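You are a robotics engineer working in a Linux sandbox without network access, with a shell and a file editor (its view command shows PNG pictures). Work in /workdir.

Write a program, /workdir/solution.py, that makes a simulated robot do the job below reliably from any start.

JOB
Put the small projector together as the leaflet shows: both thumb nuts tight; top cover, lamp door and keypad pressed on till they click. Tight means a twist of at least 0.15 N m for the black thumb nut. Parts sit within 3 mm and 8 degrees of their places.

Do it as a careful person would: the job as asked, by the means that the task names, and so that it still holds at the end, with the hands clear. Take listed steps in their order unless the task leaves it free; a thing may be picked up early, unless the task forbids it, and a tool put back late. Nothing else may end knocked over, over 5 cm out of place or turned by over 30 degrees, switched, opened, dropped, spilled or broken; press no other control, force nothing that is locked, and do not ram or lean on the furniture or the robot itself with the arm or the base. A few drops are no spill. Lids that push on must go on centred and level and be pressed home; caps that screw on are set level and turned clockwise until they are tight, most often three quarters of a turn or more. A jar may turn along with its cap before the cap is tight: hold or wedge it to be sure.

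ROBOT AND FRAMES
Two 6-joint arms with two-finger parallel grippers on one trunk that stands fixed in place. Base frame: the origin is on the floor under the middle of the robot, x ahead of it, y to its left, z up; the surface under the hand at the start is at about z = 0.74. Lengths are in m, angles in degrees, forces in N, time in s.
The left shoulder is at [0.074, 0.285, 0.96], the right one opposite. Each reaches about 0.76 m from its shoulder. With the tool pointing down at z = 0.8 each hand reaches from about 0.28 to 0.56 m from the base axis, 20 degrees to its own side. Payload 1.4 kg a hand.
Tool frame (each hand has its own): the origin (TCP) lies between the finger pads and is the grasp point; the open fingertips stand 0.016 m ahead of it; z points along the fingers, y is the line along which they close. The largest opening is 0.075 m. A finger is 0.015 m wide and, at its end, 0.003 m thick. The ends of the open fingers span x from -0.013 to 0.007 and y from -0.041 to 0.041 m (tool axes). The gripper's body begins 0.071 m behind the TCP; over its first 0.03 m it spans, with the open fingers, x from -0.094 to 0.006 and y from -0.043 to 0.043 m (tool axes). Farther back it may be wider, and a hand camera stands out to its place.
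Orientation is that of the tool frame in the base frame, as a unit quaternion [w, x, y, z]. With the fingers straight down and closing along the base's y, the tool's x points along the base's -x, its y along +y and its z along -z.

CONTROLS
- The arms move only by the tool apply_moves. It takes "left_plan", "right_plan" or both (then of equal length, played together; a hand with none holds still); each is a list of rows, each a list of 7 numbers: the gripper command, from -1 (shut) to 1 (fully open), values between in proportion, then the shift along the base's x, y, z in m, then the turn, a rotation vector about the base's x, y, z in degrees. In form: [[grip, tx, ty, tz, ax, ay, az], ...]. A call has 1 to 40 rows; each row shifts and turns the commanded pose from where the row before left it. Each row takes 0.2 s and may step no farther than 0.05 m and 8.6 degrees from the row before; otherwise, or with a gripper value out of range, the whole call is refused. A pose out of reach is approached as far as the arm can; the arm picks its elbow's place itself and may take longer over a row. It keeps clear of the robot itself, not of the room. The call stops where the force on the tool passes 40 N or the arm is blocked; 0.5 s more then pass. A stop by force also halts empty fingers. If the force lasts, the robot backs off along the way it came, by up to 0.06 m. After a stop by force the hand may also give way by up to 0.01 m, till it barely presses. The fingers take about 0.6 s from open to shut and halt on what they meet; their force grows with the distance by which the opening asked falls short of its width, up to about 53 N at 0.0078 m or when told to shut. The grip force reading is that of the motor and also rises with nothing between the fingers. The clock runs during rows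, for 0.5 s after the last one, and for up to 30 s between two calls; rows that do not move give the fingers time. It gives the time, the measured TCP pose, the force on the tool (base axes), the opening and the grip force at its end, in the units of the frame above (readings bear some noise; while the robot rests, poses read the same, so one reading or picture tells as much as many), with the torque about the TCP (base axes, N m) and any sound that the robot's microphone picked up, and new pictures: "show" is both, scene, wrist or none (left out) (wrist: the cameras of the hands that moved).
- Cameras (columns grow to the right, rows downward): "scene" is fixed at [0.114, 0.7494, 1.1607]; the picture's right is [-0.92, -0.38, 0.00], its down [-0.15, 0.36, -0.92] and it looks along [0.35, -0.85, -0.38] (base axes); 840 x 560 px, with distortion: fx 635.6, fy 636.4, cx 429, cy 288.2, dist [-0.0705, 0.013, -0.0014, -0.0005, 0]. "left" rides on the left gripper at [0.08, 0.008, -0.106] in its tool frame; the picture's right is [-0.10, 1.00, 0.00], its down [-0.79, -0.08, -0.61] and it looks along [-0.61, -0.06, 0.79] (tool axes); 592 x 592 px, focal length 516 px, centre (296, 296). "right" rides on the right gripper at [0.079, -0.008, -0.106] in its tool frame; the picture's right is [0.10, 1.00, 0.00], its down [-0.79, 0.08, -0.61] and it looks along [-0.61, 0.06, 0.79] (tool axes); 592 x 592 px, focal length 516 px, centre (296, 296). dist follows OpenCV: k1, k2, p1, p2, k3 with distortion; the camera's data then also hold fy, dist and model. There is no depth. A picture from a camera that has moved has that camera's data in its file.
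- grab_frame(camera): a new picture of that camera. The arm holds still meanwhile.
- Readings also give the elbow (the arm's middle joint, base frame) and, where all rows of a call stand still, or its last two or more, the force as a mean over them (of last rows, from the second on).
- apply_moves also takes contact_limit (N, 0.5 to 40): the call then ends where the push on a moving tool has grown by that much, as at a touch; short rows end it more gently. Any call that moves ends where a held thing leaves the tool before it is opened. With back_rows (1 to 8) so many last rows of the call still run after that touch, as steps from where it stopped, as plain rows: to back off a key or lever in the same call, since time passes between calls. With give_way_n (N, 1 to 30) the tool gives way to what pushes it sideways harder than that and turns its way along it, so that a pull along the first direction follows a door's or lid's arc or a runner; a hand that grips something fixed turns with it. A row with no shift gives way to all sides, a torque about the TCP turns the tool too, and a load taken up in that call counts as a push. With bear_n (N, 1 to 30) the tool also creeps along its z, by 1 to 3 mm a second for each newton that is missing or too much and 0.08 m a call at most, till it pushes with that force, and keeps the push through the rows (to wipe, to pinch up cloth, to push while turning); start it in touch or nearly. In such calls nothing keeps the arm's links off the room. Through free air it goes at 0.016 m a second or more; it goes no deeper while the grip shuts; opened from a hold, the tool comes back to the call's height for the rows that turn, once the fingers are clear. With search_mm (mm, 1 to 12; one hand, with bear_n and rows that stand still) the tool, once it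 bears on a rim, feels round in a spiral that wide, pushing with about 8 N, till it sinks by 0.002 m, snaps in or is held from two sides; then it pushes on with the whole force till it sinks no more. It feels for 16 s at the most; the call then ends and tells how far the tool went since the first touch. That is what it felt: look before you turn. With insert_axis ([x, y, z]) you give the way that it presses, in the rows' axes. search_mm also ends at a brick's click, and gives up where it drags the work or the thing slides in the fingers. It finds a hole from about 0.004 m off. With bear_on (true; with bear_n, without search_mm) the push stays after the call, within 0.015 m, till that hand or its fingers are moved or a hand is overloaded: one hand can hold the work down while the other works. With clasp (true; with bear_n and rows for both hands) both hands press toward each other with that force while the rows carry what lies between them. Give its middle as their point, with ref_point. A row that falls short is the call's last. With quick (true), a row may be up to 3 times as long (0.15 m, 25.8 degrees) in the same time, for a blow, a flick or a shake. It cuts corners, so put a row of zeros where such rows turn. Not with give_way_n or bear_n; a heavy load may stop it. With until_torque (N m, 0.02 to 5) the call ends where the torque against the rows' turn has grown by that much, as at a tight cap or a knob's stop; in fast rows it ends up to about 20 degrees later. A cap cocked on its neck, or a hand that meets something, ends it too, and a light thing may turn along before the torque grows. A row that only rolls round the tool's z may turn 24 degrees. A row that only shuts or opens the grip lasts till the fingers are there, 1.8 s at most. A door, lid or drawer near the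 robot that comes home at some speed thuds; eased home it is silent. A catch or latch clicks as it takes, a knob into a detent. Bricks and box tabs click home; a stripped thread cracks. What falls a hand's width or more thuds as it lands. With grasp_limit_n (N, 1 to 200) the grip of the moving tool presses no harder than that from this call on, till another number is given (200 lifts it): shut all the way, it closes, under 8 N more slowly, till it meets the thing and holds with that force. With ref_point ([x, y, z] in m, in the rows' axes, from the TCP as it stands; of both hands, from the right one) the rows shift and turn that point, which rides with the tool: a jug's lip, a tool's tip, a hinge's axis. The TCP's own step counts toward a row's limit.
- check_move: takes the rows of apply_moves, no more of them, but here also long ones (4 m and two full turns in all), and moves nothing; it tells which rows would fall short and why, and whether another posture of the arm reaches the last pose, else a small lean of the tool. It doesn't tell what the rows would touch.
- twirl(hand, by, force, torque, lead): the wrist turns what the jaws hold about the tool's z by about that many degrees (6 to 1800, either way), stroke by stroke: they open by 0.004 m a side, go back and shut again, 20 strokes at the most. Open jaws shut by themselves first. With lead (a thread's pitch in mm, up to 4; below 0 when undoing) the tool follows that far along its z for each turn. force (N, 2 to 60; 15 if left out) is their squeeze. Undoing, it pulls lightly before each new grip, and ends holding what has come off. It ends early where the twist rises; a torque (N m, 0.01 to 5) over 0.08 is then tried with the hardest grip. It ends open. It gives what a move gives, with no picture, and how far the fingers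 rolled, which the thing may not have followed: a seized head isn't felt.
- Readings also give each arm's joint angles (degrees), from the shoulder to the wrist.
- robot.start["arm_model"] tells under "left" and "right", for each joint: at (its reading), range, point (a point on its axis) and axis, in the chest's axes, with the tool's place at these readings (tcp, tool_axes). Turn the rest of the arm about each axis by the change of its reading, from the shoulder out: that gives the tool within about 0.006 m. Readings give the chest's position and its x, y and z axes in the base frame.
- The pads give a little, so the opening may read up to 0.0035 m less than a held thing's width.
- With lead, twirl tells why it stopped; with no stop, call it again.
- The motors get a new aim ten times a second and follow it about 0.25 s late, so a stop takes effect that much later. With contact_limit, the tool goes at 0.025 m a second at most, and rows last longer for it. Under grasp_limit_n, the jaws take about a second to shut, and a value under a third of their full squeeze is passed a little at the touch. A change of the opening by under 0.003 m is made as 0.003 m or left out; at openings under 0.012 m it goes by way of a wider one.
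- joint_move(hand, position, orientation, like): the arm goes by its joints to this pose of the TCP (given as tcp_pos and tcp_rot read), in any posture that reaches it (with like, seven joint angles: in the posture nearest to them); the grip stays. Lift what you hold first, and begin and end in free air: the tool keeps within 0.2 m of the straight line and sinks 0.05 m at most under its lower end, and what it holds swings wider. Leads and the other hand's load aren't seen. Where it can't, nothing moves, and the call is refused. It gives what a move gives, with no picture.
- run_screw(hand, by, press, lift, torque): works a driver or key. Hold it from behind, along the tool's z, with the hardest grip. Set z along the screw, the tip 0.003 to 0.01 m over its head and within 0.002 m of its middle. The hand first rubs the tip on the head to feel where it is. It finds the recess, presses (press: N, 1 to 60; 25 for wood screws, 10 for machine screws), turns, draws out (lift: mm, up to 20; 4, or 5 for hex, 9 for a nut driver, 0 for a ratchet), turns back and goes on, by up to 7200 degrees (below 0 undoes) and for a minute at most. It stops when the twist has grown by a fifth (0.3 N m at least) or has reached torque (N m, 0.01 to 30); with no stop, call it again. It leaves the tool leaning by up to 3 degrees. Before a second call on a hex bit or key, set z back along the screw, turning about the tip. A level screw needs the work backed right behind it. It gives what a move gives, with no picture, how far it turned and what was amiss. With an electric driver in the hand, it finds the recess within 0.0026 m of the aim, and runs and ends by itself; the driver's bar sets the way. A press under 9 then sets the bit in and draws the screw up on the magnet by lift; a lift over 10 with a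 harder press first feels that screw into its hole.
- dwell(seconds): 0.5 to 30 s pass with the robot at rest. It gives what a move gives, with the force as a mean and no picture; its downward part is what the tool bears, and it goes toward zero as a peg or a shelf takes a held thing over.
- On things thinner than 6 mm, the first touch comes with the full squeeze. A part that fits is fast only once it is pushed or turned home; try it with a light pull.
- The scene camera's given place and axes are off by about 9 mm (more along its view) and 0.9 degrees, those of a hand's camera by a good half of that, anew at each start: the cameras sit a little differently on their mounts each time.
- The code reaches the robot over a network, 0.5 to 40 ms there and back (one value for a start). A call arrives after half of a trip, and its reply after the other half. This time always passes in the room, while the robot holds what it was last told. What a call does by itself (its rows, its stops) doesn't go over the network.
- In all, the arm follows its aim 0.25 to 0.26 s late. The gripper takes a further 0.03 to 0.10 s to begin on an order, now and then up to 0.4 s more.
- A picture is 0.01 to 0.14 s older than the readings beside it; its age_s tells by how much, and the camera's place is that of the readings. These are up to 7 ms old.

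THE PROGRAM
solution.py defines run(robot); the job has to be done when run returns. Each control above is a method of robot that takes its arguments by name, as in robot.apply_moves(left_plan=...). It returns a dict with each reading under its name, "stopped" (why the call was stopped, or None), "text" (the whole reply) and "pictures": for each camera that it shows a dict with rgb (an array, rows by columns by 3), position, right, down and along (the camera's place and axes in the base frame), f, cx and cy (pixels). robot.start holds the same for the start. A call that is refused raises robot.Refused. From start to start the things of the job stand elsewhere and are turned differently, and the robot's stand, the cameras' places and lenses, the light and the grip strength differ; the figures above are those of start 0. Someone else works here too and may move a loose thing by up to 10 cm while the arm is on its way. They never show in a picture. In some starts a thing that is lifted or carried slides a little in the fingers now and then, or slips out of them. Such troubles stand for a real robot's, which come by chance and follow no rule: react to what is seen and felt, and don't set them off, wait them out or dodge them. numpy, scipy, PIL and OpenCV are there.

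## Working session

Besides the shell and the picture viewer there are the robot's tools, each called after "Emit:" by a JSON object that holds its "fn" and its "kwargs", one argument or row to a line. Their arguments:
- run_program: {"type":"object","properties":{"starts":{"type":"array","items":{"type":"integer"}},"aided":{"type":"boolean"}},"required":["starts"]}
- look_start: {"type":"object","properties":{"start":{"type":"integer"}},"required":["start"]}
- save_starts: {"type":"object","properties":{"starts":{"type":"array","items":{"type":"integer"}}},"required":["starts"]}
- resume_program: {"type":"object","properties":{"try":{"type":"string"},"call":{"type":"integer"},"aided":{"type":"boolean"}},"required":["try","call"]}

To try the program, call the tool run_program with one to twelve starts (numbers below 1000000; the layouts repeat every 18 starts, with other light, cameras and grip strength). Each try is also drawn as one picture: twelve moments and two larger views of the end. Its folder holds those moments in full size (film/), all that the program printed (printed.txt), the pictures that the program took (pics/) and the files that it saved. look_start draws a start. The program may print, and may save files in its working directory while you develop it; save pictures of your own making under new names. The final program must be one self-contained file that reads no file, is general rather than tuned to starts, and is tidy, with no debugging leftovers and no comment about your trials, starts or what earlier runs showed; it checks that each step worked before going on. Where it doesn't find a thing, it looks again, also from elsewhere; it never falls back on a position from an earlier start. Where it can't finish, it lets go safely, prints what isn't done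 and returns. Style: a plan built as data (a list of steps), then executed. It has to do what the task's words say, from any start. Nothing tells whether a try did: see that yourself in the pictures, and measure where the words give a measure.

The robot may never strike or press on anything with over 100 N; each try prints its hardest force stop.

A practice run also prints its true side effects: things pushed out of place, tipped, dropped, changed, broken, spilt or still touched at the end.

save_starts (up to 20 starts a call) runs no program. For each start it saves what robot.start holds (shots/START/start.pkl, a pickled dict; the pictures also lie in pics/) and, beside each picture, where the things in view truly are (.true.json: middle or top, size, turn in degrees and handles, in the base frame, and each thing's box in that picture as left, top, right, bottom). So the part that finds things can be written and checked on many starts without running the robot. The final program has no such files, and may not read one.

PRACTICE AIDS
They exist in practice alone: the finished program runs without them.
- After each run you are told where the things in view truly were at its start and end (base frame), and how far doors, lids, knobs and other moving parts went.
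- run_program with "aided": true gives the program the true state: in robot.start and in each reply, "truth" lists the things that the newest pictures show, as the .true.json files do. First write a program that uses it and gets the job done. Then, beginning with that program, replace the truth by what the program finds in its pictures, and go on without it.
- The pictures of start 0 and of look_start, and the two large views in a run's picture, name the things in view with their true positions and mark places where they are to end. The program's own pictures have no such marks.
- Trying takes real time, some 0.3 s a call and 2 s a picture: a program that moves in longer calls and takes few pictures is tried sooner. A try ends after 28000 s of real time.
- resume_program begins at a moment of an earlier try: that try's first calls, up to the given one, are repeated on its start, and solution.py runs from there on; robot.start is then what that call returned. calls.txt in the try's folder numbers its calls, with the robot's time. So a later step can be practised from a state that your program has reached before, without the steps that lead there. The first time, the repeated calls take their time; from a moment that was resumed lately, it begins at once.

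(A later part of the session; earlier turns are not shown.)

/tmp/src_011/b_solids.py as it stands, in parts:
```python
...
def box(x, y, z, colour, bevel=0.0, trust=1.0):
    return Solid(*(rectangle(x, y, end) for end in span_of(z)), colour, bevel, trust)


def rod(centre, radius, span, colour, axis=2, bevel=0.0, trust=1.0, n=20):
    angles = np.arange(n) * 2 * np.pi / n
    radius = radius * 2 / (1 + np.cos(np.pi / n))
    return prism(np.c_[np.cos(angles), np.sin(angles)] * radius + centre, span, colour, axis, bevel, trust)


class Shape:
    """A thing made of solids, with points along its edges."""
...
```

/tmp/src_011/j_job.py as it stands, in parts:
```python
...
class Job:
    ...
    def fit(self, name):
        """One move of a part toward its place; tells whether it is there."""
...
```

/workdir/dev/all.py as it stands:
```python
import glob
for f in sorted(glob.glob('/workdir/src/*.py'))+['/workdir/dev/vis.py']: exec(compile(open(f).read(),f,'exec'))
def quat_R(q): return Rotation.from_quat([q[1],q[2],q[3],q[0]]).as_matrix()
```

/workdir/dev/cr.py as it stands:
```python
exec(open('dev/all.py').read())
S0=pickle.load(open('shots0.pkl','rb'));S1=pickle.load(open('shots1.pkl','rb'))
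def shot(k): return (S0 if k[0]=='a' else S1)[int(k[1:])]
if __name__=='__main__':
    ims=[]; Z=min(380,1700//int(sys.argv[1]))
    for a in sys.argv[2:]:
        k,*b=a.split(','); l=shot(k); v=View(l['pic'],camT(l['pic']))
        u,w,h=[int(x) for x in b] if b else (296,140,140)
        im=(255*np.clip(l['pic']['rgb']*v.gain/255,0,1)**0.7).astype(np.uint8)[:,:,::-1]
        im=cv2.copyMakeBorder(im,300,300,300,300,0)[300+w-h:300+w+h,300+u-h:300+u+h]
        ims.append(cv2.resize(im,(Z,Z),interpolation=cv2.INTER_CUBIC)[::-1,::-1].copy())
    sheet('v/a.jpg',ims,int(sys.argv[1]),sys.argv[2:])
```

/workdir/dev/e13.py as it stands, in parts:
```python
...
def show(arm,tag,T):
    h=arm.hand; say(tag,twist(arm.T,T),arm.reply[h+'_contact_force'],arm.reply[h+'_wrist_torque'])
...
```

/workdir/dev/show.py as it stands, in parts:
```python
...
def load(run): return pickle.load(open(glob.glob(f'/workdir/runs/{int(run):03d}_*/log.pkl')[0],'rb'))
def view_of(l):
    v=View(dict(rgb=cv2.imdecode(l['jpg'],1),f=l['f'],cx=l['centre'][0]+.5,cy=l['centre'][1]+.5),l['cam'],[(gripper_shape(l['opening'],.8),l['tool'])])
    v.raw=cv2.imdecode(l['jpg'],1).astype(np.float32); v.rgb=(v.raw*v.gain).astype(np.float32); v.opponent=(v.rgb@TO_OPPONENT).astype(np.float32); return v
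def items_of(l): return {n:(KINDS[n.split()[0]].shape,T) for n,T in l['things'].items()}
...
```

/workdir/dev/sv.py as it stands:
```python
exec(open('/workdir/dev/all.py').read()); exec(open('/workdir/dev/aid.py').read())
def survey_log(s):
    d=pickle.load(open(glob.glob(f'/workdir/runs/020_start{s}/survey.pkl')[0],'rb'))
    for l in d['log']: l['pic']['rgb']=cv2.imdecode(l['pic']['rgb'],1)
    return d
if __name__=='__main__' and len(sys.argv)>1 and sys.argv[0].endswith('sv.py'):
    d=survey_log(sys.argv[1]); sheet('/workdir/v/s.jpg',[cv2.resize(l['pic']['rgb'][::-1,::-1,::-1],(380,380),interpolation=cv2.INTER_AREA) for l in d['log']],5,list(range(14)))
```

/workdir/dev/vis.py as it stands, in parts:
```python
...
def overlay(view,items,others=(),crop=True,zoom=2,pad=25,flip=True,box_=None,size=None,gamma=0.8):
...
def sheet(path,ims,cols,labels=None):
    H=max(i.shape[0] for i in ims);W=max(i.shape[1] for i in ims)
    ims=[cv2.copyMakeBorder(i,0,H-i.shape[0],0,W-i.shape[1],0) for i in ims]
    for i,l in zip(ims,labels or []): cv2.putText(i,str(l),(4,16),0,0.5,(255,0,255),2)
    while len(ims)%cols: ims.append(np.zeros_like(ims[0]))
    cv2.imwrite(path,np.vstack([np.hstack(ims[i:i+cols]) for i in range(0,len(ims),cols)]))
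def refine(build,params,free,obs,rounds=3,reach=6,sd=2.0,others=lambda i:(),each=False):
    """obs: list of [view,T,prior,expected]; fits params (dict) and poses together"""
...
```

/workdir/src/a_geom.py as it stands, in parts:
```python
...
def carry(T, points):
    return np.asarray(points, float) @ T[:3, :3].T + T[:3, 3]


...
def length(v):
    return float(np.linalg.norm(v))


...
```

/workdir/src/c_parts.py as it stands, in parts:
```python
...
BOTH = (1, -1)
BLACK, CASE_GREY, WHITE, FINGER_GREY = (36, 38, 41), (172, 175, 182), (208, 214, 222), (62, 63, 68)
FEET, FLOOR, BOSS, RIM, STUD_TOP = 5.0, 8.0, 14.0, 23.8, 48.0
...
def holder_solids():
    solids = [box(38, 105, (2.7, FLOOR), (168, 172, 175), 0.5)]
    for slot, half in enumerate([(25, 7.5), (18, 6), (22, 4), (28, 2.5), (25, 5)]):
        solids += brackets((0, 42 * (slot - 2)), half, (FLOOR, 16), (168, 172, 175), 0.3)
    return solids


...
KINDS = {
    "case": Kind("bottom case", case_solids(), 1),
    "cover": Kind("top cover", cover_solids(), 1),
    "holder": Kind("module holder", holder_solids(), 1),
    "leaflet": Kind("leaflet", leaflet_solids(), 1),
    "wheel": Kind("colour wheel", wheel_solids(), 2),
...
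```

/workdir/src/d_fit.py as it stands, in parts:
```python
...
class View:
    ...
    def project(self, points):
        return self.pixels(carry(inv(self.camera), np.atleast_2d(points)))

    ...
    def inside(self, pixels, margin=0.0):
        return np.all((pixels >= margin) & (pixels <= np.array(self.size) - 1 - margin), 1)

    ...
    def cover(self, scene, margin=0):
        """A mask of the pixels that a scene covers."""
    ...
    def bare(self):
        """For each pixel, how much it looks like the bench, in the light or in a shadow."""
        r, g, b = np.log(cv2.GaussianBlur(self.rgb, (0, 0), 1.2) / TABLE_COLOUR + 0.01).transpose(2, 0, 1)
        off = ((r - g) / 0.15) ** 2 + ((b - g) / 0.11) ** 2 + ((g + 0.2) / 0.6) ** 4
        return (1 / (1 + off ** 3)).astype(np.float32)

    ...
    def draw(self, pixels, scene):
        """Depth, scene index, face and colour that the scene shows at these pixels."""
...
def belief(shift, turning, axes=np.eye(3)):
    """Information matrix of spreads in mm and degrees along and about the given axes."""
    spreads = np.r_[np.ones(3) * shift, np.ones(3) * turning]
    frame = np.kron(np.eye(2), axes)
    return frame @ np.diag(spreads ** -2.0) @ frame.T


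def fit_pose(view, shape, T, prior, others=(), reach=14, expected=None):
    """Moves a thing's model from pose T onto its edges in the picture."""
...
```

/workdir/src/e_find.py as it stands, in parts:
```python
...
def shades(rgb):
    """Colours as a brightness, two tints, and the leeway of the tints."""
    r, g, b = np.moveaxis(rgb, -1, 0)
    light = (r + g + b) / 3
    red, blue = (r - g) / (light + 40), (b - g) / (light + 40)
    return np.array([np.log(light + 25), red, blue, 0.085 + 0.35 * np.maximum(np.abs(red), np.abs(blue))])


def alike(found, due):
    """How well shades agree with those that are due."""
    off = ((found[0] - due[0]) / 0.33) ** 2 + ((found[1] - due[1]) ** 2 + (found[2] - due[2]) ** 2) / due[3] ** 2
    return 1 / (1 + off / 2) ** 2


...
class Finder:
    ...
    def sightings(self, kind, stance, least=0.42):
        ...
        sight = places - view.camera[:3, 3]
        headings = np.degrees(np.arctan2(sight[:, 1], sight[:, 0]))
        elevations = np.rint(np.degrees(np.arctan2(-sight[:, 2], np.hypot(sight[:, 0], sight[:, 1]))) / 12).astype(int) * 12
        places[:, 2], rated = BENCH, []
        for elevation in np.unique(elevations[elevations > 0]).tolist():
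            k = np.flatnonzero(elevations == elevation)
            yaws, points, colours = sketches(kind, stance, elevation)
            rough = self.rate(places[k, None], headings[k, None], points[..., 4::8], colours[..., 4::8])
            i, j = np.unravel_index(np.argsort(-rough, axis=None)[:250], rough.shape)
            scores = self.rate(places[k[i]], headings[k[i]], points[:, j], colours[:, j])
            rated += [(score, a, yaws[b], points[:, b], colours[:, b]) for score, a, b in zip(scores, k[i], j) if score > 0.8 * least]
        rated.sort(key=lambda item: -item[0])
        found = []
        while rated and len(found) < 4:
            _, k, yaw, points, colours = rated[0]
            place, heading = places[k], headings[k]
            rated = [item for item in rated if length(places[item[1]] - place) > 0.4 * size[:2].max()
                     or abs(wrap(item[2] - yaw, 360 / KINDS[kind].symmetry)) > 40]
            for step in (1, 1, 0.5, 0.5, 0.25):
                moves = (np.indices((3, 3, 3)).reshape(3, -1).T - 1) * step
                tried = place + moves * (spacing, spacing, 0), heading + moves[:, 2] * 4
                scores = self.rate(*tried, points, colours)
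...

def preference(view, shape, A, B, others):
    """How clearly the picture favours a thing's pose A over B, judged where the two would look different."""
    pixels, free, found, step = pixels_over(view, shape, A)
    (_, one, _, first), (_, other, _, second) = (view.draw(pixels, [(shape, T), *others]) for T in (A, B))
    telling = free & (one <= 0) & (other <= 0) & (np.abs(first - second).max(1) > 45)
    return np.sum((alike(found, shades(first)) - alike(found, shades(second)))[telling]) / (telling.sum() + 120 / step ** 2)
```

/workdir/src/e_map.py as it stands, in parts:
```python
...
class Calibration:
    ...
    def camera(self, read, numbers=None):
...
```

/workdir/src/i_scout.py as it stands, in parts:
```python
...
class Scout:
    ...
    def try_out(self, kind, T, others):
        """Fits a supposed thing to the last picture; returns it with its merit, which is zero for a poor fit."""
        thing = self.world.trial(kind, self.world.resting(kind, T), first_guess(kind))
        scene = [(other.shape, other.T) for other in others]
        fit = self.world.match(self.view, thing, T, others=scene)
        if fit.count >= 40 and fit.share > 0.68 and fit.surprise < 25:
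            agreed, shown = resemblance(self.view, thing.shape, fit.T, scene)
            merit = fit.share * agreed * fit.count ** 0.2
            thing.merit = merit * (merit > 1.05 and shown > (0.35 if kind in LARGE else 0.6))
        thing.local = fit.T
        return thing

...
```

View /workdir/v/s.jpg

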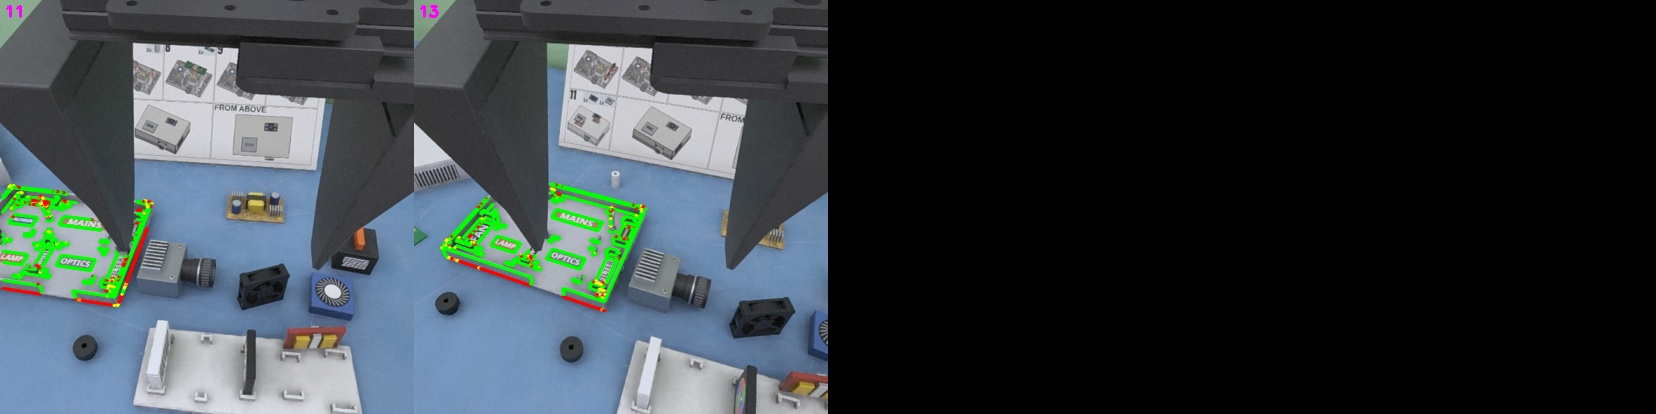

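```bash
cd /workdir; python - <<'E'
import re
p='src/e_find.py'; s=open(p).read()
s=s.replace("np.argsort(-rough, axis=None)[:250]","np.argsort(-rough, axis=None)[:400]")
s=s.replace("while rated and len(found) < 4:","while rated and len(found) < (10 if size.max() > 0.1 else 4):")
s=s.replace('''def preference(view''','''def stands_free(view, shape, T, others):
    """What share of a thing's surroundings in the picture is bench or holder."""
    taken = view.hidden | view.cover([(shape, T), *others], 3)
    ring = view.cover([(shape, T)], 12) & ~taken
    found = shades(view.rgb[ring])
    ground = np.maximum(view.bare[ring], alike(found, shades(np.array(HOLDER_GREY, float))))
    return (np.sum(ground > 0.4) + 1) / (len(ground) + 1)


def preference(view''')
open(p,'w').write(s)
p='src/c_parts.py'; s=open(p).read()
s=s.replace("BLACK, CASE_GREY, WHITE, FINGER_GREY = (36, 38, 41), (172, 175, 182), (208, 214, 222), (62, 63, 68)",
"BLACK, WHITE, FINGER_GREY = (36, 38, 41), (208, 214, 222), (62, 63, 68)\nCASE_GREY, HOLDER_GREY = (172, 175, 182), (168, 172, 175)").replace("(168, 172, 175), 0.5)]","HOLDER_GREY, 0.5)]").replace("(168, 172, 175), 0.3)","HOLDER_GREY, 0.3)")
open(p,'w').write(s)
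p='src/i_scout.py'; s=open(p).read()
s=s.replace('''            merit = fit.share * agreed * fit.count ** 0.2
''','''            free = stands_free(self.view, thing.shape, fit.T, [(t.shape, t.T) for t in others if t.sort != "holder"])
            merit = fit.share * agreed * fit.count ** 0.2 * min(1.0, free / 0.75)
''')
open(p,'w').write(s)
E
python dev/det3.py 9 16 1 3 > /tmp/a.txt 2>&1 & python dev/det3.py 6 8 13 14 2>&1 | tail; wait; cat /tmp/a.txt
```

```text
6 cpu 45 missing [] shift [12.  5.] 0.3 facing [1.7, 1.63, 1.35] | fan [ 21. -13.   8.] y-70 lean90
8 cpu 45 missing ['fan'] shift [ -0. -14.] -2.6 facing [0.0, 1.87, 0.67] | fan [ 0. -0.  0.] y180 lean0; ballast [ 2. -3. -0.] y-1 lean0; mains [ 1. -3.  0.] y-1 lean0
13 cpu 47 missing [] shift [-2. -3.] -0.4 facing [0.53, 0.86, 0.89] | blower [ 0. -3.  0.] y0 lean0
14 cpu 50 missing ['fan', 'lamp'] shift [-2. 14.] 1.3 facing [0.22, 0.79, 0.86] | 
9 cpu 51 missing ['wheel', 'fan', 'filter'] shift [-7.  0.] -0.2 facing [0.0, 1.7, 0.91] | fan [-1.  0.  0.] y-180 lean0; ballast [-2.  0.  3.] y1 lean8
16 cpu 47 missing [] shift [13.  0.] -0.5 facing [1.63, 0.6, 0.29] | 
1 cpu 51 missing ['case', 'cover', 'fan', 'filter'] shift [6. 8.] 0.9 facing [0.07, 0.0, 0.0] | lamp [ 1. -3. -0.] y-0 lean0; blower [-0. -3.  0.] y-0 lean0; mains [ 2. -2.  0.] y-1 lean0; video [-1.  3. -0.] y0 lean0
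3 cpu 50 missing [] shift [10.  1.] -0.4 facing [0.55, 0.46, 0.75] | blower [ 1. -2. -0.] y-0 lean0; mains [ 2. -2. -0.] y-0 lean0
```

```bash
cd /workdir; ls runs; grep -n "T case" runs/018_*/printed.txt | tail -12 | cut -c1-420; cat dev/show.py; python - <<'E'
import json
for t in json.load(open('shots/10/pics/000_scene.true.json')) if False else []: print(t)
import glob
f=glob.glob('shots/10/pics/*scene*.true.json')[0]; d=json.load(open(f)); d=d if isinstance(d,list) else d.get('things',d)
for t in d: print(t['name'],t['size'],t['foot_top_z'],t['centre'],[k for k in t if k not in('name','size','foot_top_z','centre','yaw','tilt','box')])
E
```

```text
002_start1
003_start0
004_start0
005_start0
006_start0
007_start6
007_start8
009_start2
010_start0
011_start10
012_start10
013_start10
014_start10
015_start10
016_start10
017_start10
018_start10
019_start0
019_start6
020_start1
020_start13
020_start14
020_start16
020_start3
020_start6
020_start8
020_start9
23: 806.2    T case [([0.441, -0.078], 120.0)] [('cover', [0.443, -0.079, 0.798], 120.0, 3, [0.772, 0.825])]
25: 811.9    T case [([0.441, -0.078], 120.0)] [('cover', [0.443, -0.079, 0.798], 120.0, 3, [0.772, 0.825])]
29: 816.3    T case [([0.441, -0.078], 120.0)] [('cover', [0.444, -0.079, 0.79], 118.0, 2, [0.764, 0.815])]
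45: 844.9    T case [([0.441, -0.078], 120.0)] [('cover', [0.441, -0.078, 0.786], 120.0, 0, [0.764, 0.807])]
79: 930.3    T case [([0.441, -0.078], 120.0)] [('cover', [0.441, -0.078, 0.786], 120.0, 0, [0.764, 0.807]), ('eypad', [0.396, -0.071, 0.812], -61.0, 2, [0.806, 0.819])]
81: 936.0    T case [([0.441, -0.078], 120.0)] [('cover', [0.441, -0.078, 0.786], 120.0, 0, [0.764, 0.807]), ('eypad', [0.396, -0.071, 0.813], -61.0, 2, [0.806, 0.819])]
85: 939.6    T case [([0.441, -0.078], 120.0)] [('cover', [0.441, -0.078, 0.786], 120.0, 0, [0.764, 0.807]), ('eypad', [0.396, -0.07, 0.811], -60.0, 7, [0.802, 0.82])]
100: 964.7    T case [([0.441, -0.078], 120.0)] [('cover', [0.441, -0.078, 0.786], 120.0, 0, [0.764, 0.807]), ('eypad', [0.396, -0.071, 0.811], -61.0, 7, [0.802, 0.82])]
123:1039.0    T case [([0.441, -0.078], 120.0)] [('cover', [0.441, -0.078, 0.786], 120.0, 0, [0.764, 0.807]), (' door', [0.493, -0.101, 0.812], 120.0, 0, [0.802, 0.821]), ('eypad', [0.396, -0.071, 0.811], -61.0, 7, [0.802, 0.82])]
125:1044.6    T case [([0.441, -0.078], 120.0)] [('cover', [0.441, -0.078, 0.786], 120.0, 0, [0.764, 0.807]), (' door', [0.493, -0.101, 0.812], 120.0, 1, [0.802, 0.821]), ('eypad', [0.396, -0.071, 0.811], -61.0, 7, [0.802, 0.82])]
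129:1048.8    T case [([0.441, -0.078], 120.0)] [('cover', [0.441, -0.078, 0.786], 120.0, 0, [0.764, 0.807]), (' door', [0.493, -0.101, 0.812], 120.0, 0, [0.802, 0.821]), ('eypad', [0.396, -0.071, 0.811], -61.0, 7, [0.802, 0.82])]
145:1075.3    T case [([0.441, -0.078], 120.0)] [('cover', [0.441, -0.078, 0.786], 120.0, 0, [0.764, 0.807]), (' door', [0.493, -0.101, 0.81], 120.0, 0, [0.801, 0.82]), ('eypad', [0.396, -0.071, 0.811], -61.0, 7, [0.802, 0.82])]
# show.py run i j k ... : overlays of the believed poses on logged pictures
exec(open('/workdir/dev/all.py').read())
import glob
def load(run): return pickle.load(open(glob.glob(f'/workdir/runs/{int(run):03d}_*/log.pkl')[0],'rb'))
def view_of(l):
    v=View(dict(rgb=cv2.imdecode(l['jpg'],1),f=l['f'],cx=l['centre'][0]+.5,cy=l['centre'][1]+.5),l['cam'],[(gripper_shape(l['opening'],.8),l['tool'])])
    v.raw=cv2.imdecode(l['jpg'],1).astype(np.float32); v.rgb=(v.raw*v.gain).astype(np.float32); v.opponent=(v.rgb@TO_OPPONENT).astype(np.float32); return v
def items_of(l): return {n:(KINDS[n.split()[0]].shape,T) for n,T in l['things'].items()}
if __name__=='__main__':
    a=[x for x in sys.argv[2:] if x[0]!='-']; o=dict(x[1:].split('=') for x in sys.argv[2:] if x[0]=='-')
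    L=load(sys.argv[1]); ims=[]; box_=eval(o.get('box','(0,0,592,440)'))
    for i in a:
        l=L[int(i.rstrip('r'))]; ims.append(overlay(view_of(l),[] if i[-1]=='r' else list(items_of(l).values()),box_=box_,zoom=float(o.get('z',1.3))))
    sheet('/workdir/v/s.jpg',ims,int(o.get('c',2)),a)
projector bottom case [0.21, 0.15, 0.048] [0.74, 0.788] [0.445, -0.05, 0.764] []
optical unit [0.056, 0.083, 0.043] [0.74, 0.783] [0.444, -0.214, 0.761] []
colour wheel cassette [0.044, 0.008, 0.046] [0.748, 0.794] [0.331, -0.294, 0.771] []
lamp cartridge [0.046, 0.046, 0.048] [0.74, 0.788] [0.568, -0.22, 0.764] []
exhaust fan [0.05, 0.015, 0.05] [0.74, 0.79] [0.305, -0.457, 0.765] []
lamp blower [0.046, 0.046, 0.016] [0.74, 0.756] [0.318, -0.109, 0.748] []
ballast card [0.056, 0.012, 0.036] [0.74, 0.776] [0.474, -0.324, 0.758] []
mains board [0.08, 0.05, 0.024] [0.74, 0.763] [0.414, -0.52, 0.752] []
small loudspeaker [0.036, 0.012, 0.03] [0.74, 0.77] [0.563, -0.328, 0.755] []
pleated filter [0.05, 0.01, 0.042] [0.748, 0.79] [0.33, -0.21, 0.769] []
video board [0.12, 0.044, 0.016] [0.74, 0.756] [0.579, -0.006, 0.748] []
board spacer [0.012, 0.012, 0.024] [0.74, 0.764] [0.387, 0.088, 0.752] []
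board spacer [0.012, 0.012, 0.024] [0.74, 0.764] [0.369, 0.167, 0.752] []
black thumb nut [0.023, 0.023, 0.018] [0.74, 0.758] [0.323, 0.031, 0.749] []
black thumb nut [0.023, 0.023, 0.018] [0.74, 0.758] [0.347, 0.307, 0.749] []
projector top cover [0.21, 0.15, 0.043] [0.74, 0.783] [0.542, 0.188, 0.761] []
```

```bash
cd /workdir; sed -n 1,200p dev/mparts.py | cut -c1-260 | tail -32; grep -n "see#" runs/018_*/printed.txt | cut -c1-150
```

```text
    for v,T,_,_ in obs:
        px=v.project(carry(T,shape.corners)); lo=np.maximum(px.min(0),0).astype(int);hi=np.minimum(px.max(0),591).astype(int)
        g=np.mgrid[lo[0]:hi[0]:2,lo[1]:hi[1]:2].reshape(2,-1).T
        d,th,f,c=v.draw(g,[(shape,T)]+v.fingers); m=th==0
        up=shape.normals[f[m]]@T[2,:3]; col=v.rgb[g[m,1],g[m,0]]
        for o in np.unique(shape.owner[f[m]]):
            for top in (1,0):
                k=(shape.owner[f[m]]==o)&((up>.5)==top)
                out.setdefault((o,top),[]).extend(col[k])
    print('   '+' '.join(f'{o}{"t" if t else "s"}:'+','.join(str(int(x)) for x in np.mean(c,0)) for (o,t),c in sorted(out.items()) if len(c)>15))
if __name__=='__main__':
  ims=[];labs=[]
  for name in sys.argv[1:]:
    tn,views,P,fixed,f,z=M[name]; build=lambda p:Shape(f(p),0.7); shape=build(P); obs=[]
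    for k in views:
        l=shot(k);v=view_of(l)
        c=[t for t in l['truth'] if t['name']==tn]
        if not c: c=[t for s in S0+S1 for t in s['truth'] if t['name']==tn]
        if not c: c=[dict(centre=v.on_level([296,dict(b38=195,b39=195,b40=220,a56=140).get(k,150)],0.75)[0],yaw=0)]
        t=min(c,key=lambda t:length(v.project(np.array(t['centre']))[0]-(296,140)))
        yaw=t['yaw']
        T=flat(*t['centre'][:2],z,yaw)
        if name=='optics': T=T@flat(0,0.0185,0)
        pri=belief(20,[4,4,4 if name not in('nut','spacer') else .01])
        fs=[fit_pose(v,shape,T@flat(0,0,0,dy),pri,reach=70) for dy in ((0,4,-4) if name not in('door','keypad') else range(0,180,10))]
        ft=max(fs,key=lambda f:f.share); f2=fit_pose(v,shape,ft.T,pri,expected=flat(*T[:3,3],yaw_of(ft.T)))
        obs.append([v,f2.T,pri,flat(*T[:3,3],yaw_of(ft.T))])
    print(name,end=': '); P=refine(build,P,[k for k in P if k not in fixed],obs,rounds=6,reach=12,sd=3); shape=build(P)
    print('   share',[round(fit_pose(o[0],shape,o[1],o[2],reach=4).share,2) for o in obs],'yaw',round(yaw_of(obs[0][1])))
    colours(shape,obs)
    for k,o in list(zip(views,obs))[:5]: ims.append(overlay(o[0],[(shape,o[1])],size=int(os.environ.get('Z',340)),pad=12)); labs.append(k)
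  sheet('v/a.jpg',ims,1700//int(os.environ.get('Z',340)),labs)
2: 749.8     see#0 cover 0.89/342 d2.3,0.1 | keypad 0.95/31 d0.5,0.1
6: 759.6     see#1 cover 0.81/280 d2.1,0.1 | keypad 0.87/341 d1.9,0.8
8: 762.8     see#2 cover 0.80/274 s13 d1.6,1.3 | door 0.83/412 d0.9,0.5
11: 770.6     see#3 cover 0.82/318 d1.4,0.1 | door 0.78/328 d0.8,0.1
13: 772.3     see#4 cover 0.86/314 d0.5,0.0 | door 0.81/368 d0.2,0.1
17: 781.9     see#5 cover 0.83/289 d1.3,0.1 | door 0.77/476 d0.7,0.0
18: 786.5     see#6 cover 0.84/283 d0.3,0.2 | case 0.77/155 d2.7,0.3
20: 793.2     see#7 cover 0.84/265 d0.2,0.1
26: 811.9     see#8 cover 0.87/246 s21 d2.2,2.2
27: 816.3     see#9 cover 0.83/242 s10 d5.7,2.3
31: 827.7     see#10 case 0.05/31 d3.0,0.2 REJ | cover 0.69/456 s41 d5.9,1.5 REJ | cover~ 0.91/445 s32 d6.9,2.2 | keypad 0.85/378 d2.4,0.2
44: 844.9     see#11 case 0.22/35 d0.7,0.0 REJ | cover 0.84/319 d1.5,0.1
47: 851.6     see#12 case 0.07/72 d1.2,0.1 REJ | keypad 0.96/464 d1.7,0.4 | nut 1 0.97/128 d1.5,0.2
51: 861.8     see#13 keypad 0.94/363 d0.6,1.5 | nut 1 0.94/168 d0.8,0.1
53: 867.7     see#14 keypad 0.94/363 d0.0,0.2
56: 874.7     see#15 keypad 0.95/436 d0.9,0.1
58: 878.7     see#16 keypad 0.97/427 d1.0,0.1
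62: 888.6     see#17 keypad 0.96/337 d1.1,1.8
64: 892.8     see#18 keypad 0.89/337 d0.2,0.3
67: 900.5     see#19 keypad 0.92/423 d0.8,0.2
69: 902.0     see#20 keypad 0.93/424 d0.7,0.1
73: 911.4     see#21 keypad 0.88/338 d0.8,1.5
74: 915.4     see#22 keypad 0.89/318 d0.4,0.3 | cover 0.98/183 d2.8,0.3
76: 920.5     see#23 keypad 0.83/338 d0.2,0.1 | cover 0.99/158 d1.2,0.1
82: 936.0     see#24 keypad 0.83/337 d0.1,0.1 | cover 0.98/148 s10 d1.7,0.1
83: 939.6     see#25 cover 0.98/194 d0.5,0.1 | keypad 0.96/428 d1.6,4.3
87: 946.6     see#26 cover 0.99/213 d0.7,0.1 | keypad 0.80/426 d1.4,0.4 | nut 1 1.00/75 d0.6,0.1
99: 964.7     see#27 cover 0.99/201 d1.5,0.2 | keypad 0.77/439 d0.3,0.1 | nut 1 0.94/41 d0.2,0.1
102: 976.5     see#28 door 0.79/378 d1.6,0.4
106: 983.2     see#29 door 0.76/322 d1.6,0.5
108: 987.2     see#30 door 0.68/322 d0.1,0.1 | case 0.09/75 d3.4,0.2 REJ | nut 1 0.94/137 d2.6,0.2
111: 996.1     see#31 door 0.77/371 d1.8,0.1 | nut 1 0.99/63 d1.3,0.1
113:1009.8     see#32 door 0.65/377 d2.3,0.2
117:1017.6     see#33 door 0.72/337 d1.6,0.5
118:1020.7     see#34 door 0.63/337 d0.5,0.4 | cover 0.71/196 d1.9,0.2 | keypad 0.85/286 s28 d1.0,2.0
120:1025.8     see#35 door 0.62/336 d0.1,0.1 | cover 0.92/184 d1.0,0.1 | keypad 0.64/275 s23 d0.8,0.5
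126:1044.6     see#36 door 0.78/337 d0.4,0.2 | cover 0.78/137 d0.5,0.1 | keypad 0.81/212 d0.3,0.0
127:1048.8     see#37 cover 0.97/133 s10 d1.7,0.2 | door 0.83/377 d1.5,0.4 | keypad 0.36/61 d0.2,0.2 REJ
131:1055.7     see#38 cover 0.84/244 d0.5,0.1 | door 0.55/451 s20 d2.4,0.7
144:1075.3     see#39 cover 0.88/219 d1.4,0.1 | door 0.56/450 s23 d1.3,0.3
```

```bash
cd /workdir; python dev/show.py 18 10r 22r 26r 28r 34r 39r -z=0.9 -c=3 -box='(0,0,592,480)'
```

```text
(no output)
```

View /workdir/v/s.jpg

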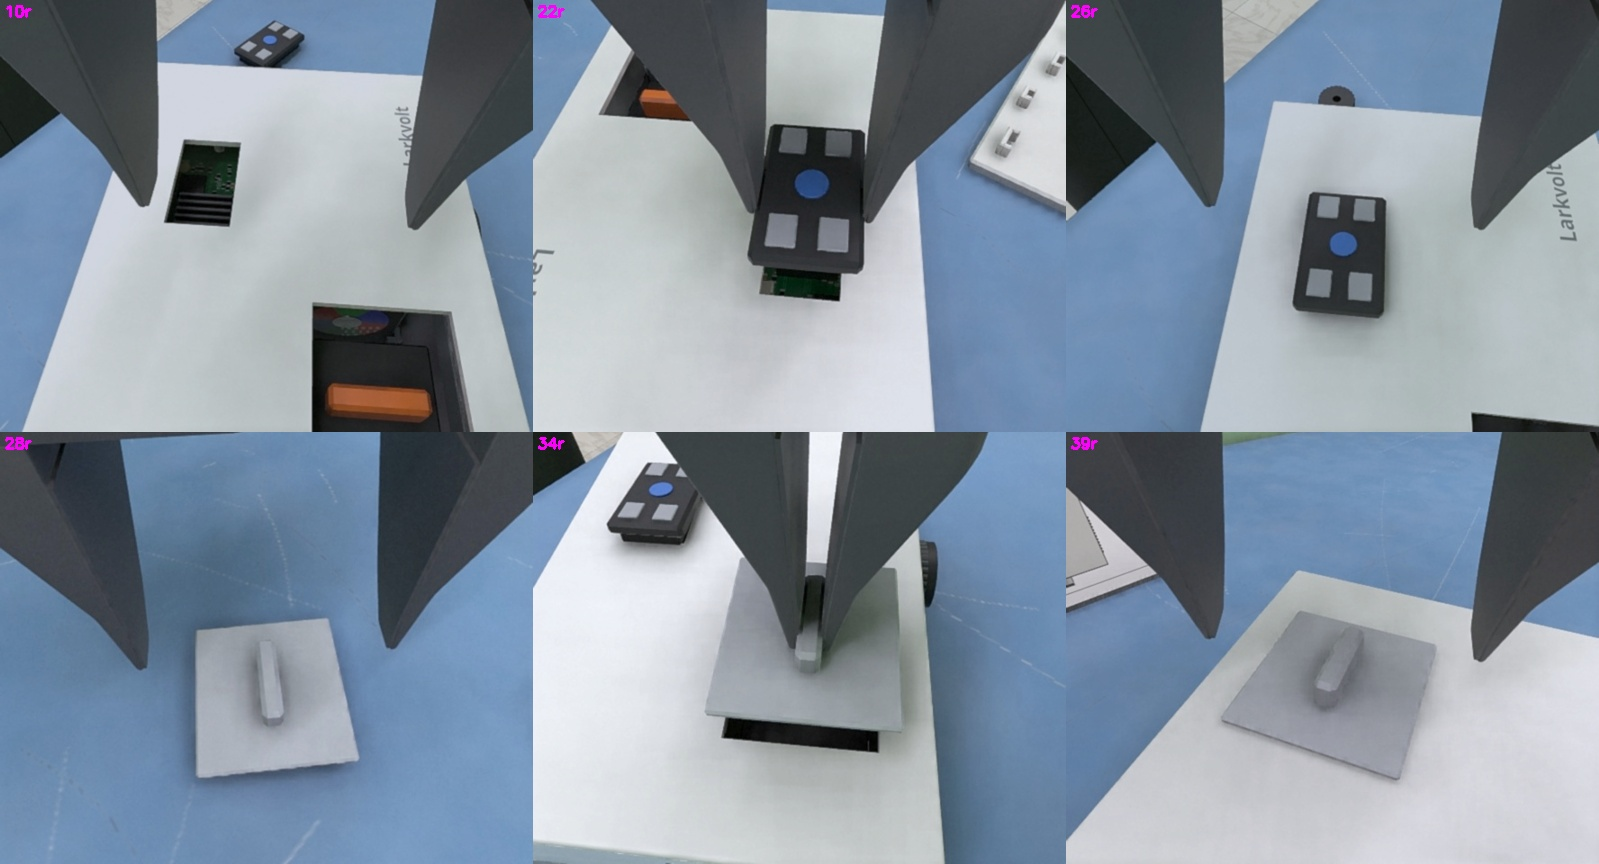

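```bash
cd /workdir; cat > dev/ref.py <<'E'
# refine a kind's model on logged pictures
exec(open('/workdir/dev/show.py').read().split("if __name__")[0])
import functools
load=functools.cache(load)
def gather(name,runs,least=120,share=.6,keep=lambda l:True,most=24):
    out=[]
    for r in runs:
        for i,l in enumerate(load(r)):
            for n in l['things']:
                if n.split()[0]!=name or not keep(l): continue
                v=view_of(l); it=items_of(l); sh,T=it.pop(n); it.pop('leaflet',0); oth=list(it.values())
                if not v.inside(v.project(carry(T,KINDS[name].middle)),-150)[0] or length(T[:3,3]-v.camera[:3,3])>.36: continue
                f=fit_pose(v,sh,T,belief(2,1),oth,7)
                if f.count>=least and f.share>share: out.append((v,f.T,oth,f'{r}/{i}'))
    return [out[k] for k in np.unique(np.linspace(0,len(out)-1,most).astype(int))]
def colours(shape,obs,G):
    out={}
    for (v,T,_,_),g0 in zip(obs,G):
        px=v.project(carry(T,shape.corners)); lo=np.maximum(px.min(0),0).astype(int);hi=np.minimum(px.max(0),(591,470)).astype(int)
        g=np.mgrid[lo[0]:hi[0]:3,lo[1]:hi[1]:3].reshape(2,-1).T
        d,th,f,c=v.draw(g,[(shape,T)]+g0[2]+v.fingers); m=th==0
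        up=shape.normals[f[m]]@T[2,:3]; col=v.rgb[g[m,1],g[m,0]]
        for o in np.unique(shape.owner[f[m]]):
            for top in (1,0): out.setdefault((o,top),[]).extend(col[(shape.owner[f[m]]==o)&((up>.5)==top)])
    print('   '+' '.join(f'{o}{"t" if t else "s"}:'+','.join(str(int(x)) for x in np.median(c,0)) for (o,t),c in sorted(out.items()) if len(c)>25))
def go(f,P,fixed,G,prior=belief(3,1),show=8,Z=400,col=True,sd=2):
    build=lambda p:Shape(f(p),0.8); obs=[[v,T,prior,T] for v,T,_,_ in G]
    P=refine(build,P,[k for k in P if k not in fixed],obs,rounds=4,reach=7,sd=sd,others=lambda i:G[i][2]); sh=build(P)
    print('   share',[round(fit_pose(o[0],sh,o[1],o[2],g[2],reach=4).share,2) for o,g in zip(obs,G)])
    if col: colours(sh,obs,G)
    k=np.unique(np.linspace(0,len(G)-1,show).astype(int))
    sheet('/workdir/v/s.jpg',[overlay(obs[i][0],[(sh,obs[i][1])],G[i][2],size=Z,pad=12) for i in k],1600//Z,[G[i][3] for i in k]); return P
E
cat > /tmp/t.py <<'E'
exec(open('/workdir/dev/ref.py').read())
S={}
for l in load(18):
    for t in l['truth'] or []:
        if t['tilt']==0 and t['name'] in('keypad','lamp door','projector top cover'): S[t['name']]=t['size']
print(S)
G=gather('keypad',[16,17,18],300,.75,most=20); print(len(G))
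def f(p):
    s=[box(p['a'],p['b'],(p['z0'],p['z1']),(42,45,50),p['bv']),box(p['c'],p['d'],(0,p['z0']),(16,20,26)),rod((0,0),p['r'],(11,p['z3']),(55,95,175))]
    return s+[box((s*p['k0'],s*p['k1']),(t*p['k2'],t*p['k3']),(11,p['z2']),(130,136,146),.2) for s in BOTH for t in BOTH]
for bv in (.8,.3):
  go(f,dict(a=24,b=15,z0=6,z1=12,bv=bv,c=21.5,d=12.4,r=5,z2=13,z3=13,k0=11,k1=21,k2=3,k3=11),['a','bv','z2'],G)
E
python /tmp/t.py
```

```text
{'projector top cover': [0.21, 0.15, 0.043], 'lamp door': [0.057, 0.053, 0.019], 'keypad': [0.049, 0.031, 0.012]}
18
b=15.31  z0=5.81  z1=11.34  c=21.04(0.2)  d=12.24(0.2)  r=4.94  z3=12.89  k0=10.90  k1=20.75  k2=2.95  k3=10.93
   share [0.72, 0.73, 0.93, 0.89, 0.89, 0.91, 0.93, 0.94, 0.86, 0.9, 0.89, 0.87, 0.88, 0.82, 0.85, 0.92, 0.92, 0.93]
   0s:32,36,41 0t:27,30,33 1s:3,6,11 2s:20,32,56 2t:34,65,124 3s:51,55,59 3t:104,110,121 4s:57,62,69 4t:107,113,124 5s:36,41,42 5t:80,86,95 6s:44,48,52 6t:95,101,111
b=15.11  z0=5.98  z1=10.68  c=21.08  d=12.17  r=4.88  z3=12.40  k0=11.42  k1=20.62  k2=2.96  k3=10.76
   share [0.79, 0.84, 0.89, 0.83, 0.84, 0.87, 0.92, 0.91, 0.84, 0.9, 0.9, 0.85, 0.86, 0.81, 0.81, 0.92, 0.93, 0.92]
   0s:32,36,40 0t:27,30,33 1s:12,20,30 2s:25,43,77 2t:34,65,126 3s:98,104,114 3t:104,110,121 4s:105,113,123 4t:105,112,123 5s:62,67,71 5t:80,87,96 6s:71,75,82 6t:95,101,111
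```

View /workdir/v/s.jpg

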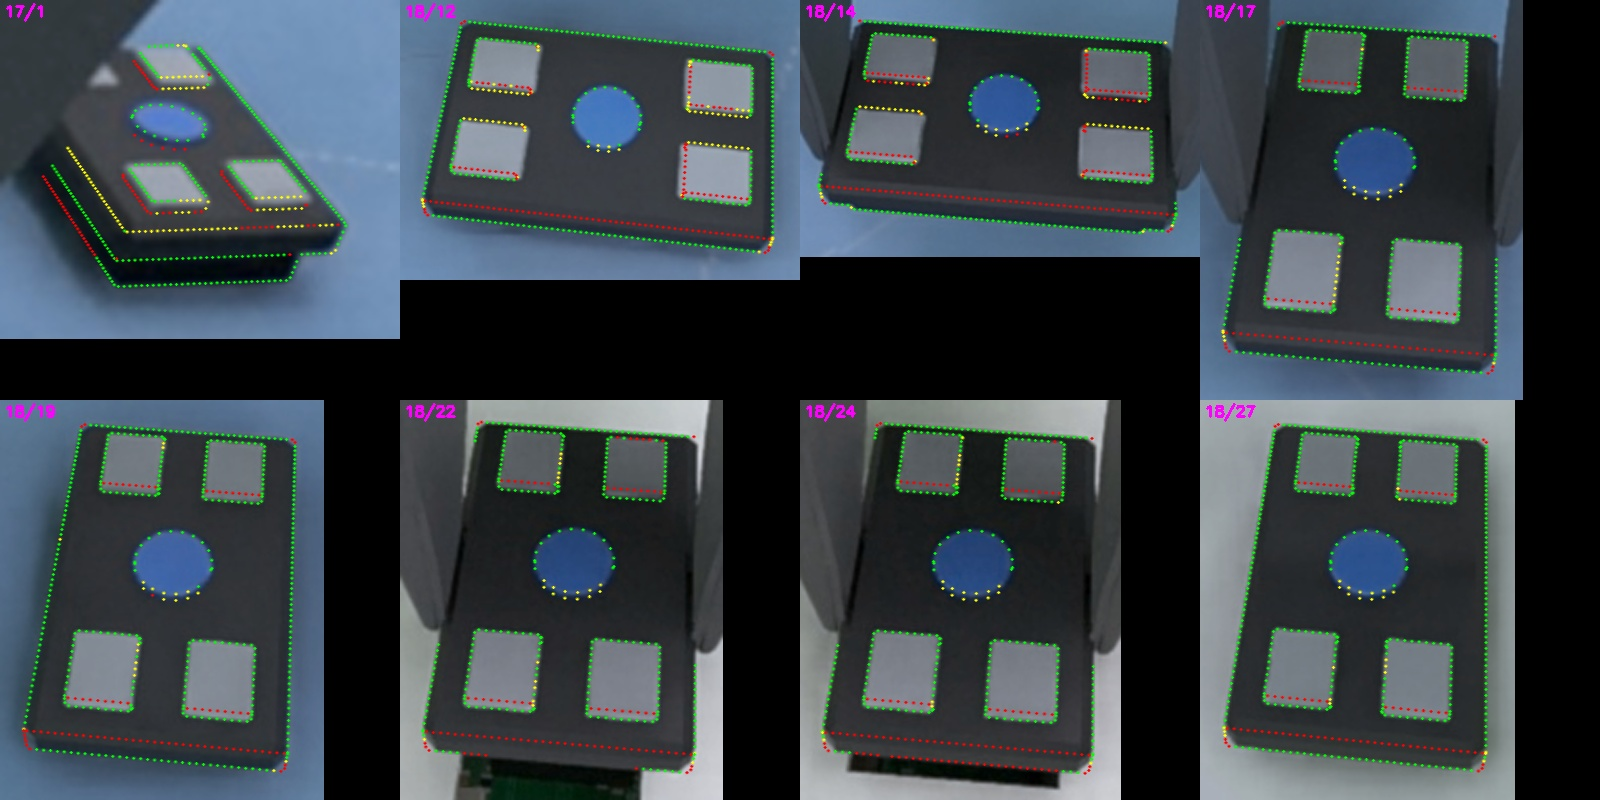

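```bash
cd /workdir; cat > /tmp/t.py <<'E'
exec(open('/workdir/dev/ref.py').read())
G=gather('keypad',[16,17,18],200,.75,most=20); print(len(G))
def f(p):
    s=[box(p['a'],p['b'],(p['z0'],p['z1']),(32,35,39),p['bv']),box(p['c'],p['d'],(0,p['z0']),(8,12,16)),rod((0,0),p['r'],(10,p['z3']),(40,75,140))]
    return s+[box((s*p['k0'],s*p['k1']),(t*p['k2'],t*p['k3']),(10,p['z2']),(110,116,126),.1) for s in BOTH for t in BOTH]
for bv in (.5,1,1.5):
  go(f,dict(a=24.5,b=15.5,z0=5,z1=11,bv=bv,c=21.5,d=12.5,r=5,z2=12,z3=12,k0=11,k1=21,k2=3,k3=11),['a','b','bv','z2'],G,col=False)
G=gather('door',[16,17,18],200,.5,most=20); print(len(G))
def f(p): return [box(p['a'],p['b'],(p['z0'],p['z1']),(158,163,174),p['bv']),box(p['hx'],p['hy'],(p['z1'],p['z2']),(158,163,174),p['hb']),box(p['c'],p['d'],(0,p['z0']),(70,76,86),trust=.3)]
go(f,dict(a=28.5,b=26.5,z0=6,z1=8,z2=19,bv=.3,hb=1,hx=15,hy=3.4,c=25.5,d=23.5),['a','b','bv','hb','z2'],G)
E
python /tmp/t.py
```

```text
20
z0=4.60  z1=9.88  c=22.81(0.1)  d=12.14(0.1)  r=4.95  z3=11.59  k0=11.72  k1=21.03  k2=3.02  k3=11.05
   share [0.76, 0.78, 0.87, 0.91, 0.77, 0.78, 0.81, 0.94, 0.83, 0.8, 0.91, 0.79, 0.86, 0.81, 0.83, 0.92, 0.94, 0.86, 0.7, 0.72]
z0=4.97  z1=10.62  c=22.30(0.1)  d=11.93(0.1)  r=5.01  z3=12.07  k0=11.05  k1=21.19  k2=2.99  k3=11.10
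   share [0.86, 0.85, 0.91, 0.98, 0.93, 0.93, 0.96, 0.98, 0.97, 0.89, 0.94, 0.9, 0.9, 0.84, 0.87, 0.96, 0.97, 0.96, 0.91, 0.91]
z0=4.44  z1=10.98  c=22.30(0.2)  d=12.45(0.2)  r=4.98  z3=12.03  k0=11.09  k1=21.06  k2=2.99  k3=11.07
   share [0.87, 0.87, 0.83, 0.98, 0.97, 0.93, 0.97, 0.98, 0.98, 0.9, 0.95, 0.91, 0.92, 0.86, 0.86, 0.97, 0.97, 0.97, 0.88, 0.94]
16
z0=6.23  z1=8.17  hx=15.36  hy=3.30  c=24.52(0.3)  d=26.28
   share [0.91, 0.87, 0.9, 0.89, 0.82, 0.76, 0.68, 0.82, 0.74, 0.7, 0.63, 0.61, 0.75, 0.83, 0.66, 0.76]
   0s:98,104,110 0t:132,139,148 1s:89,95,100 1t:108,114,120 2s:21,28,36
```

View /workdir/v/s.jpg

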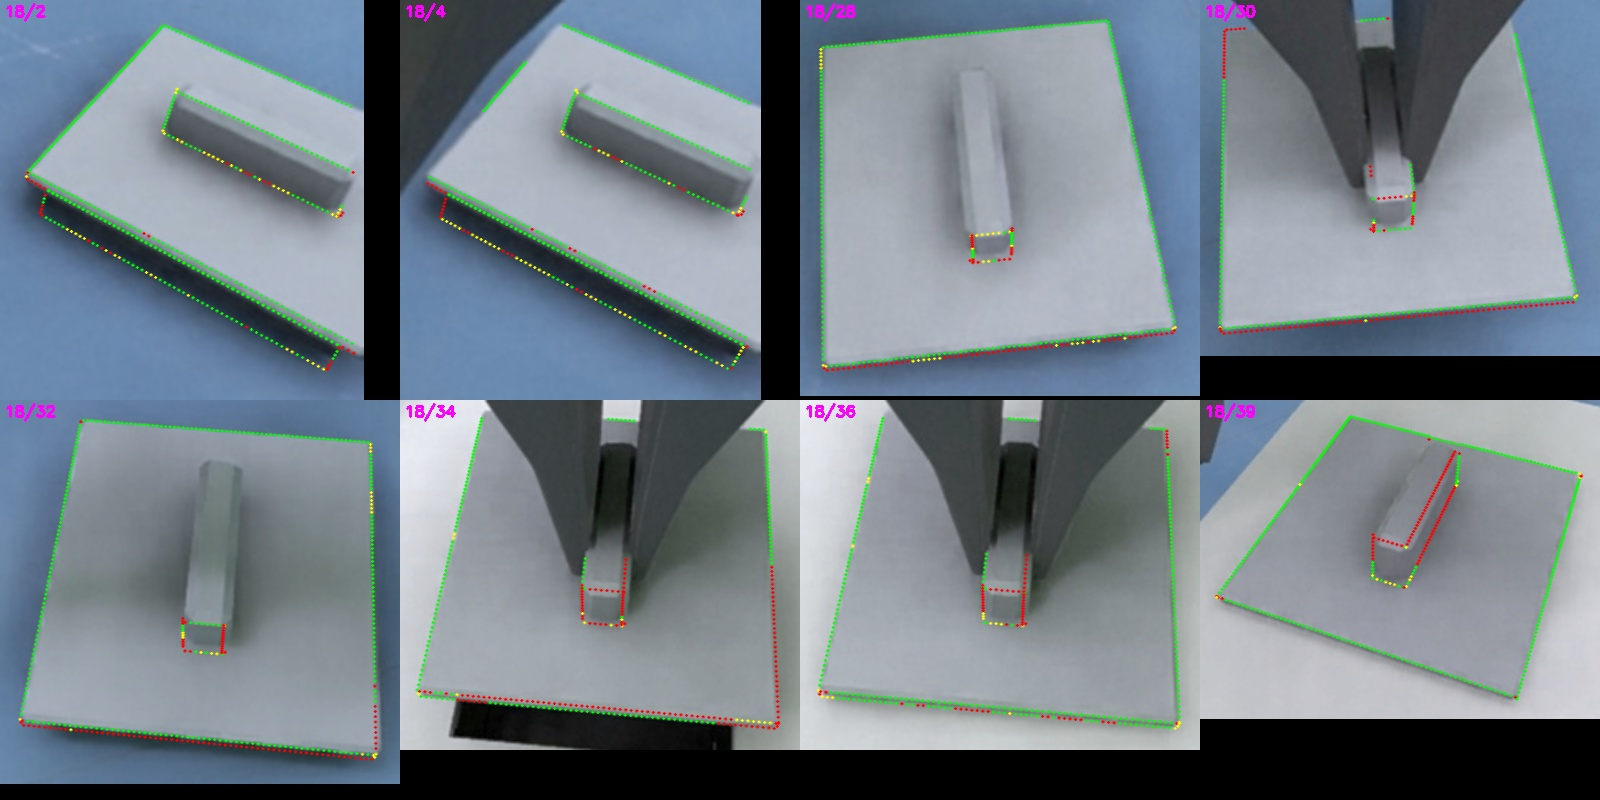

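```bash
cd /workdir; cat > /tmp/t.py <<'E'
exec(open('/workdir/dev/ref.py').read())
G=gather('door',[16,17,18],200,.5,most=20); print(len(G))
def f(p): return [box(p['a'],p['b'],(p['z0'],p['z1']),(145,152,160),p['bv']),box(p['hx'],p['hy'],(p['z1'],p['z2']),(145,152,160),p['hb']),box(p['c'],p['d'],(0,p['z0']),(40,48,58),trust=.3)]
for bv,hb in((.6,1),(.8,1.6)): go(f,dict(a=28.5,b=26.5,z0=6,z1=8.3,z2=19,bv=bv,hb=hb,hx=15,hy=3.4,c=25.5,d=23.5),['a','b','bv','hb','z2','c','d'],G,col=False)
G=gather('cover',[11,16,17,18],180,.7,most=32); print(len(G))
def f(p):
    top=(p['zt'],43); W=(200,205,212)
    strips=[(105,(-75,p['l2'])),((-105,p['l0']),(p['l2'],p['l3'])),((p['l1'],105),(p['l2'],p['l3'])),(105,(p['l3'],p['k2'])),((-105,p['k0']),(p['k2'],p['k3'])),((p['k1'],105),(p['k2'],p['k3'])),(105,(p['k3'],75))]
    walls=[(105,(72,75)),((-105,p['n0']),(-75,-72)),((p['n1'],105),(-75,-72)),((-105,-102),75),((102,105),75)]
    return [box(x,y,top,W) for x,y in strips]+[box(x,y,(p['z0'],top[0]),W,.3) for x,y in walls]+[box((p['n0'],p['n1']),(-75,-72),(p['nz'],top[0]),W,.3)]
go(f,dict(zt=40,l0=-72,l1=-20,l2=-58,l3=-10,k0=8,k1=52,k2=22,k3=48,n0=14,n1=56,nz=24,z0=0),[],G)
E
python /tmp/t.py
```

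```text
16
z0=5.88(0.1)  z1=8.15  hx=15.23  hy=3.34
   share [0.87, 0.81, 0.86, 0.84, 0.8, 0.74, 0.68, 0.74, 0.72, 0.7, 0.63, 0.61, 0.73, 0.82, 0.63, 0.76]
z0=5.57(0.1)  z1=8.08(0.1)  hx=15.14  hy=3.39
   share [0.82, 0.78, 0.79, 0.82, 0.79, 0.72, 0.67, 0.74, 0.71, 0.69, 0.64, 0.62, 0.73, 0.83, 0.63, 0.74]
28
zt=39.88  l0=-72.11  l1=-20.26  l2=-58.43  l3=-10.25  k0=8.23  k1=52.18  k2=22.16  k3=48.05  n0=14.00(2.0)  n1=56.00(2.0)  nz=24.00(2.0)  z0=0.79(0.3)
   share [0.93, 0.9, 0.85, 0.87, 0.88, 0.84, 0.9, 0.84, 0.84, 0.83, 0.85, 0.86, 0.88, 0.86, 0.89, 0.86, 0.85, 0.82, 0.91, 0.91, 0.95, 1.0, 1.0, 0.99, 0.98, 1.0, 1.0, 1.0]
   0s:103,102,104 0t:181,186,187 1s:95,97,97 1t:188,194,195 2s:88,94,89 2t:177,184,186 3s:79,86,91 3t:168,177,178 4s:70,74,74 4t:181,190,194 5s:106,110,112 5t:169,177,180 6s:138,144,148 6t:176,183,189 7s:133,142,155 8s:34,36,39 10s:27,33,38 11s:130,139,150
```

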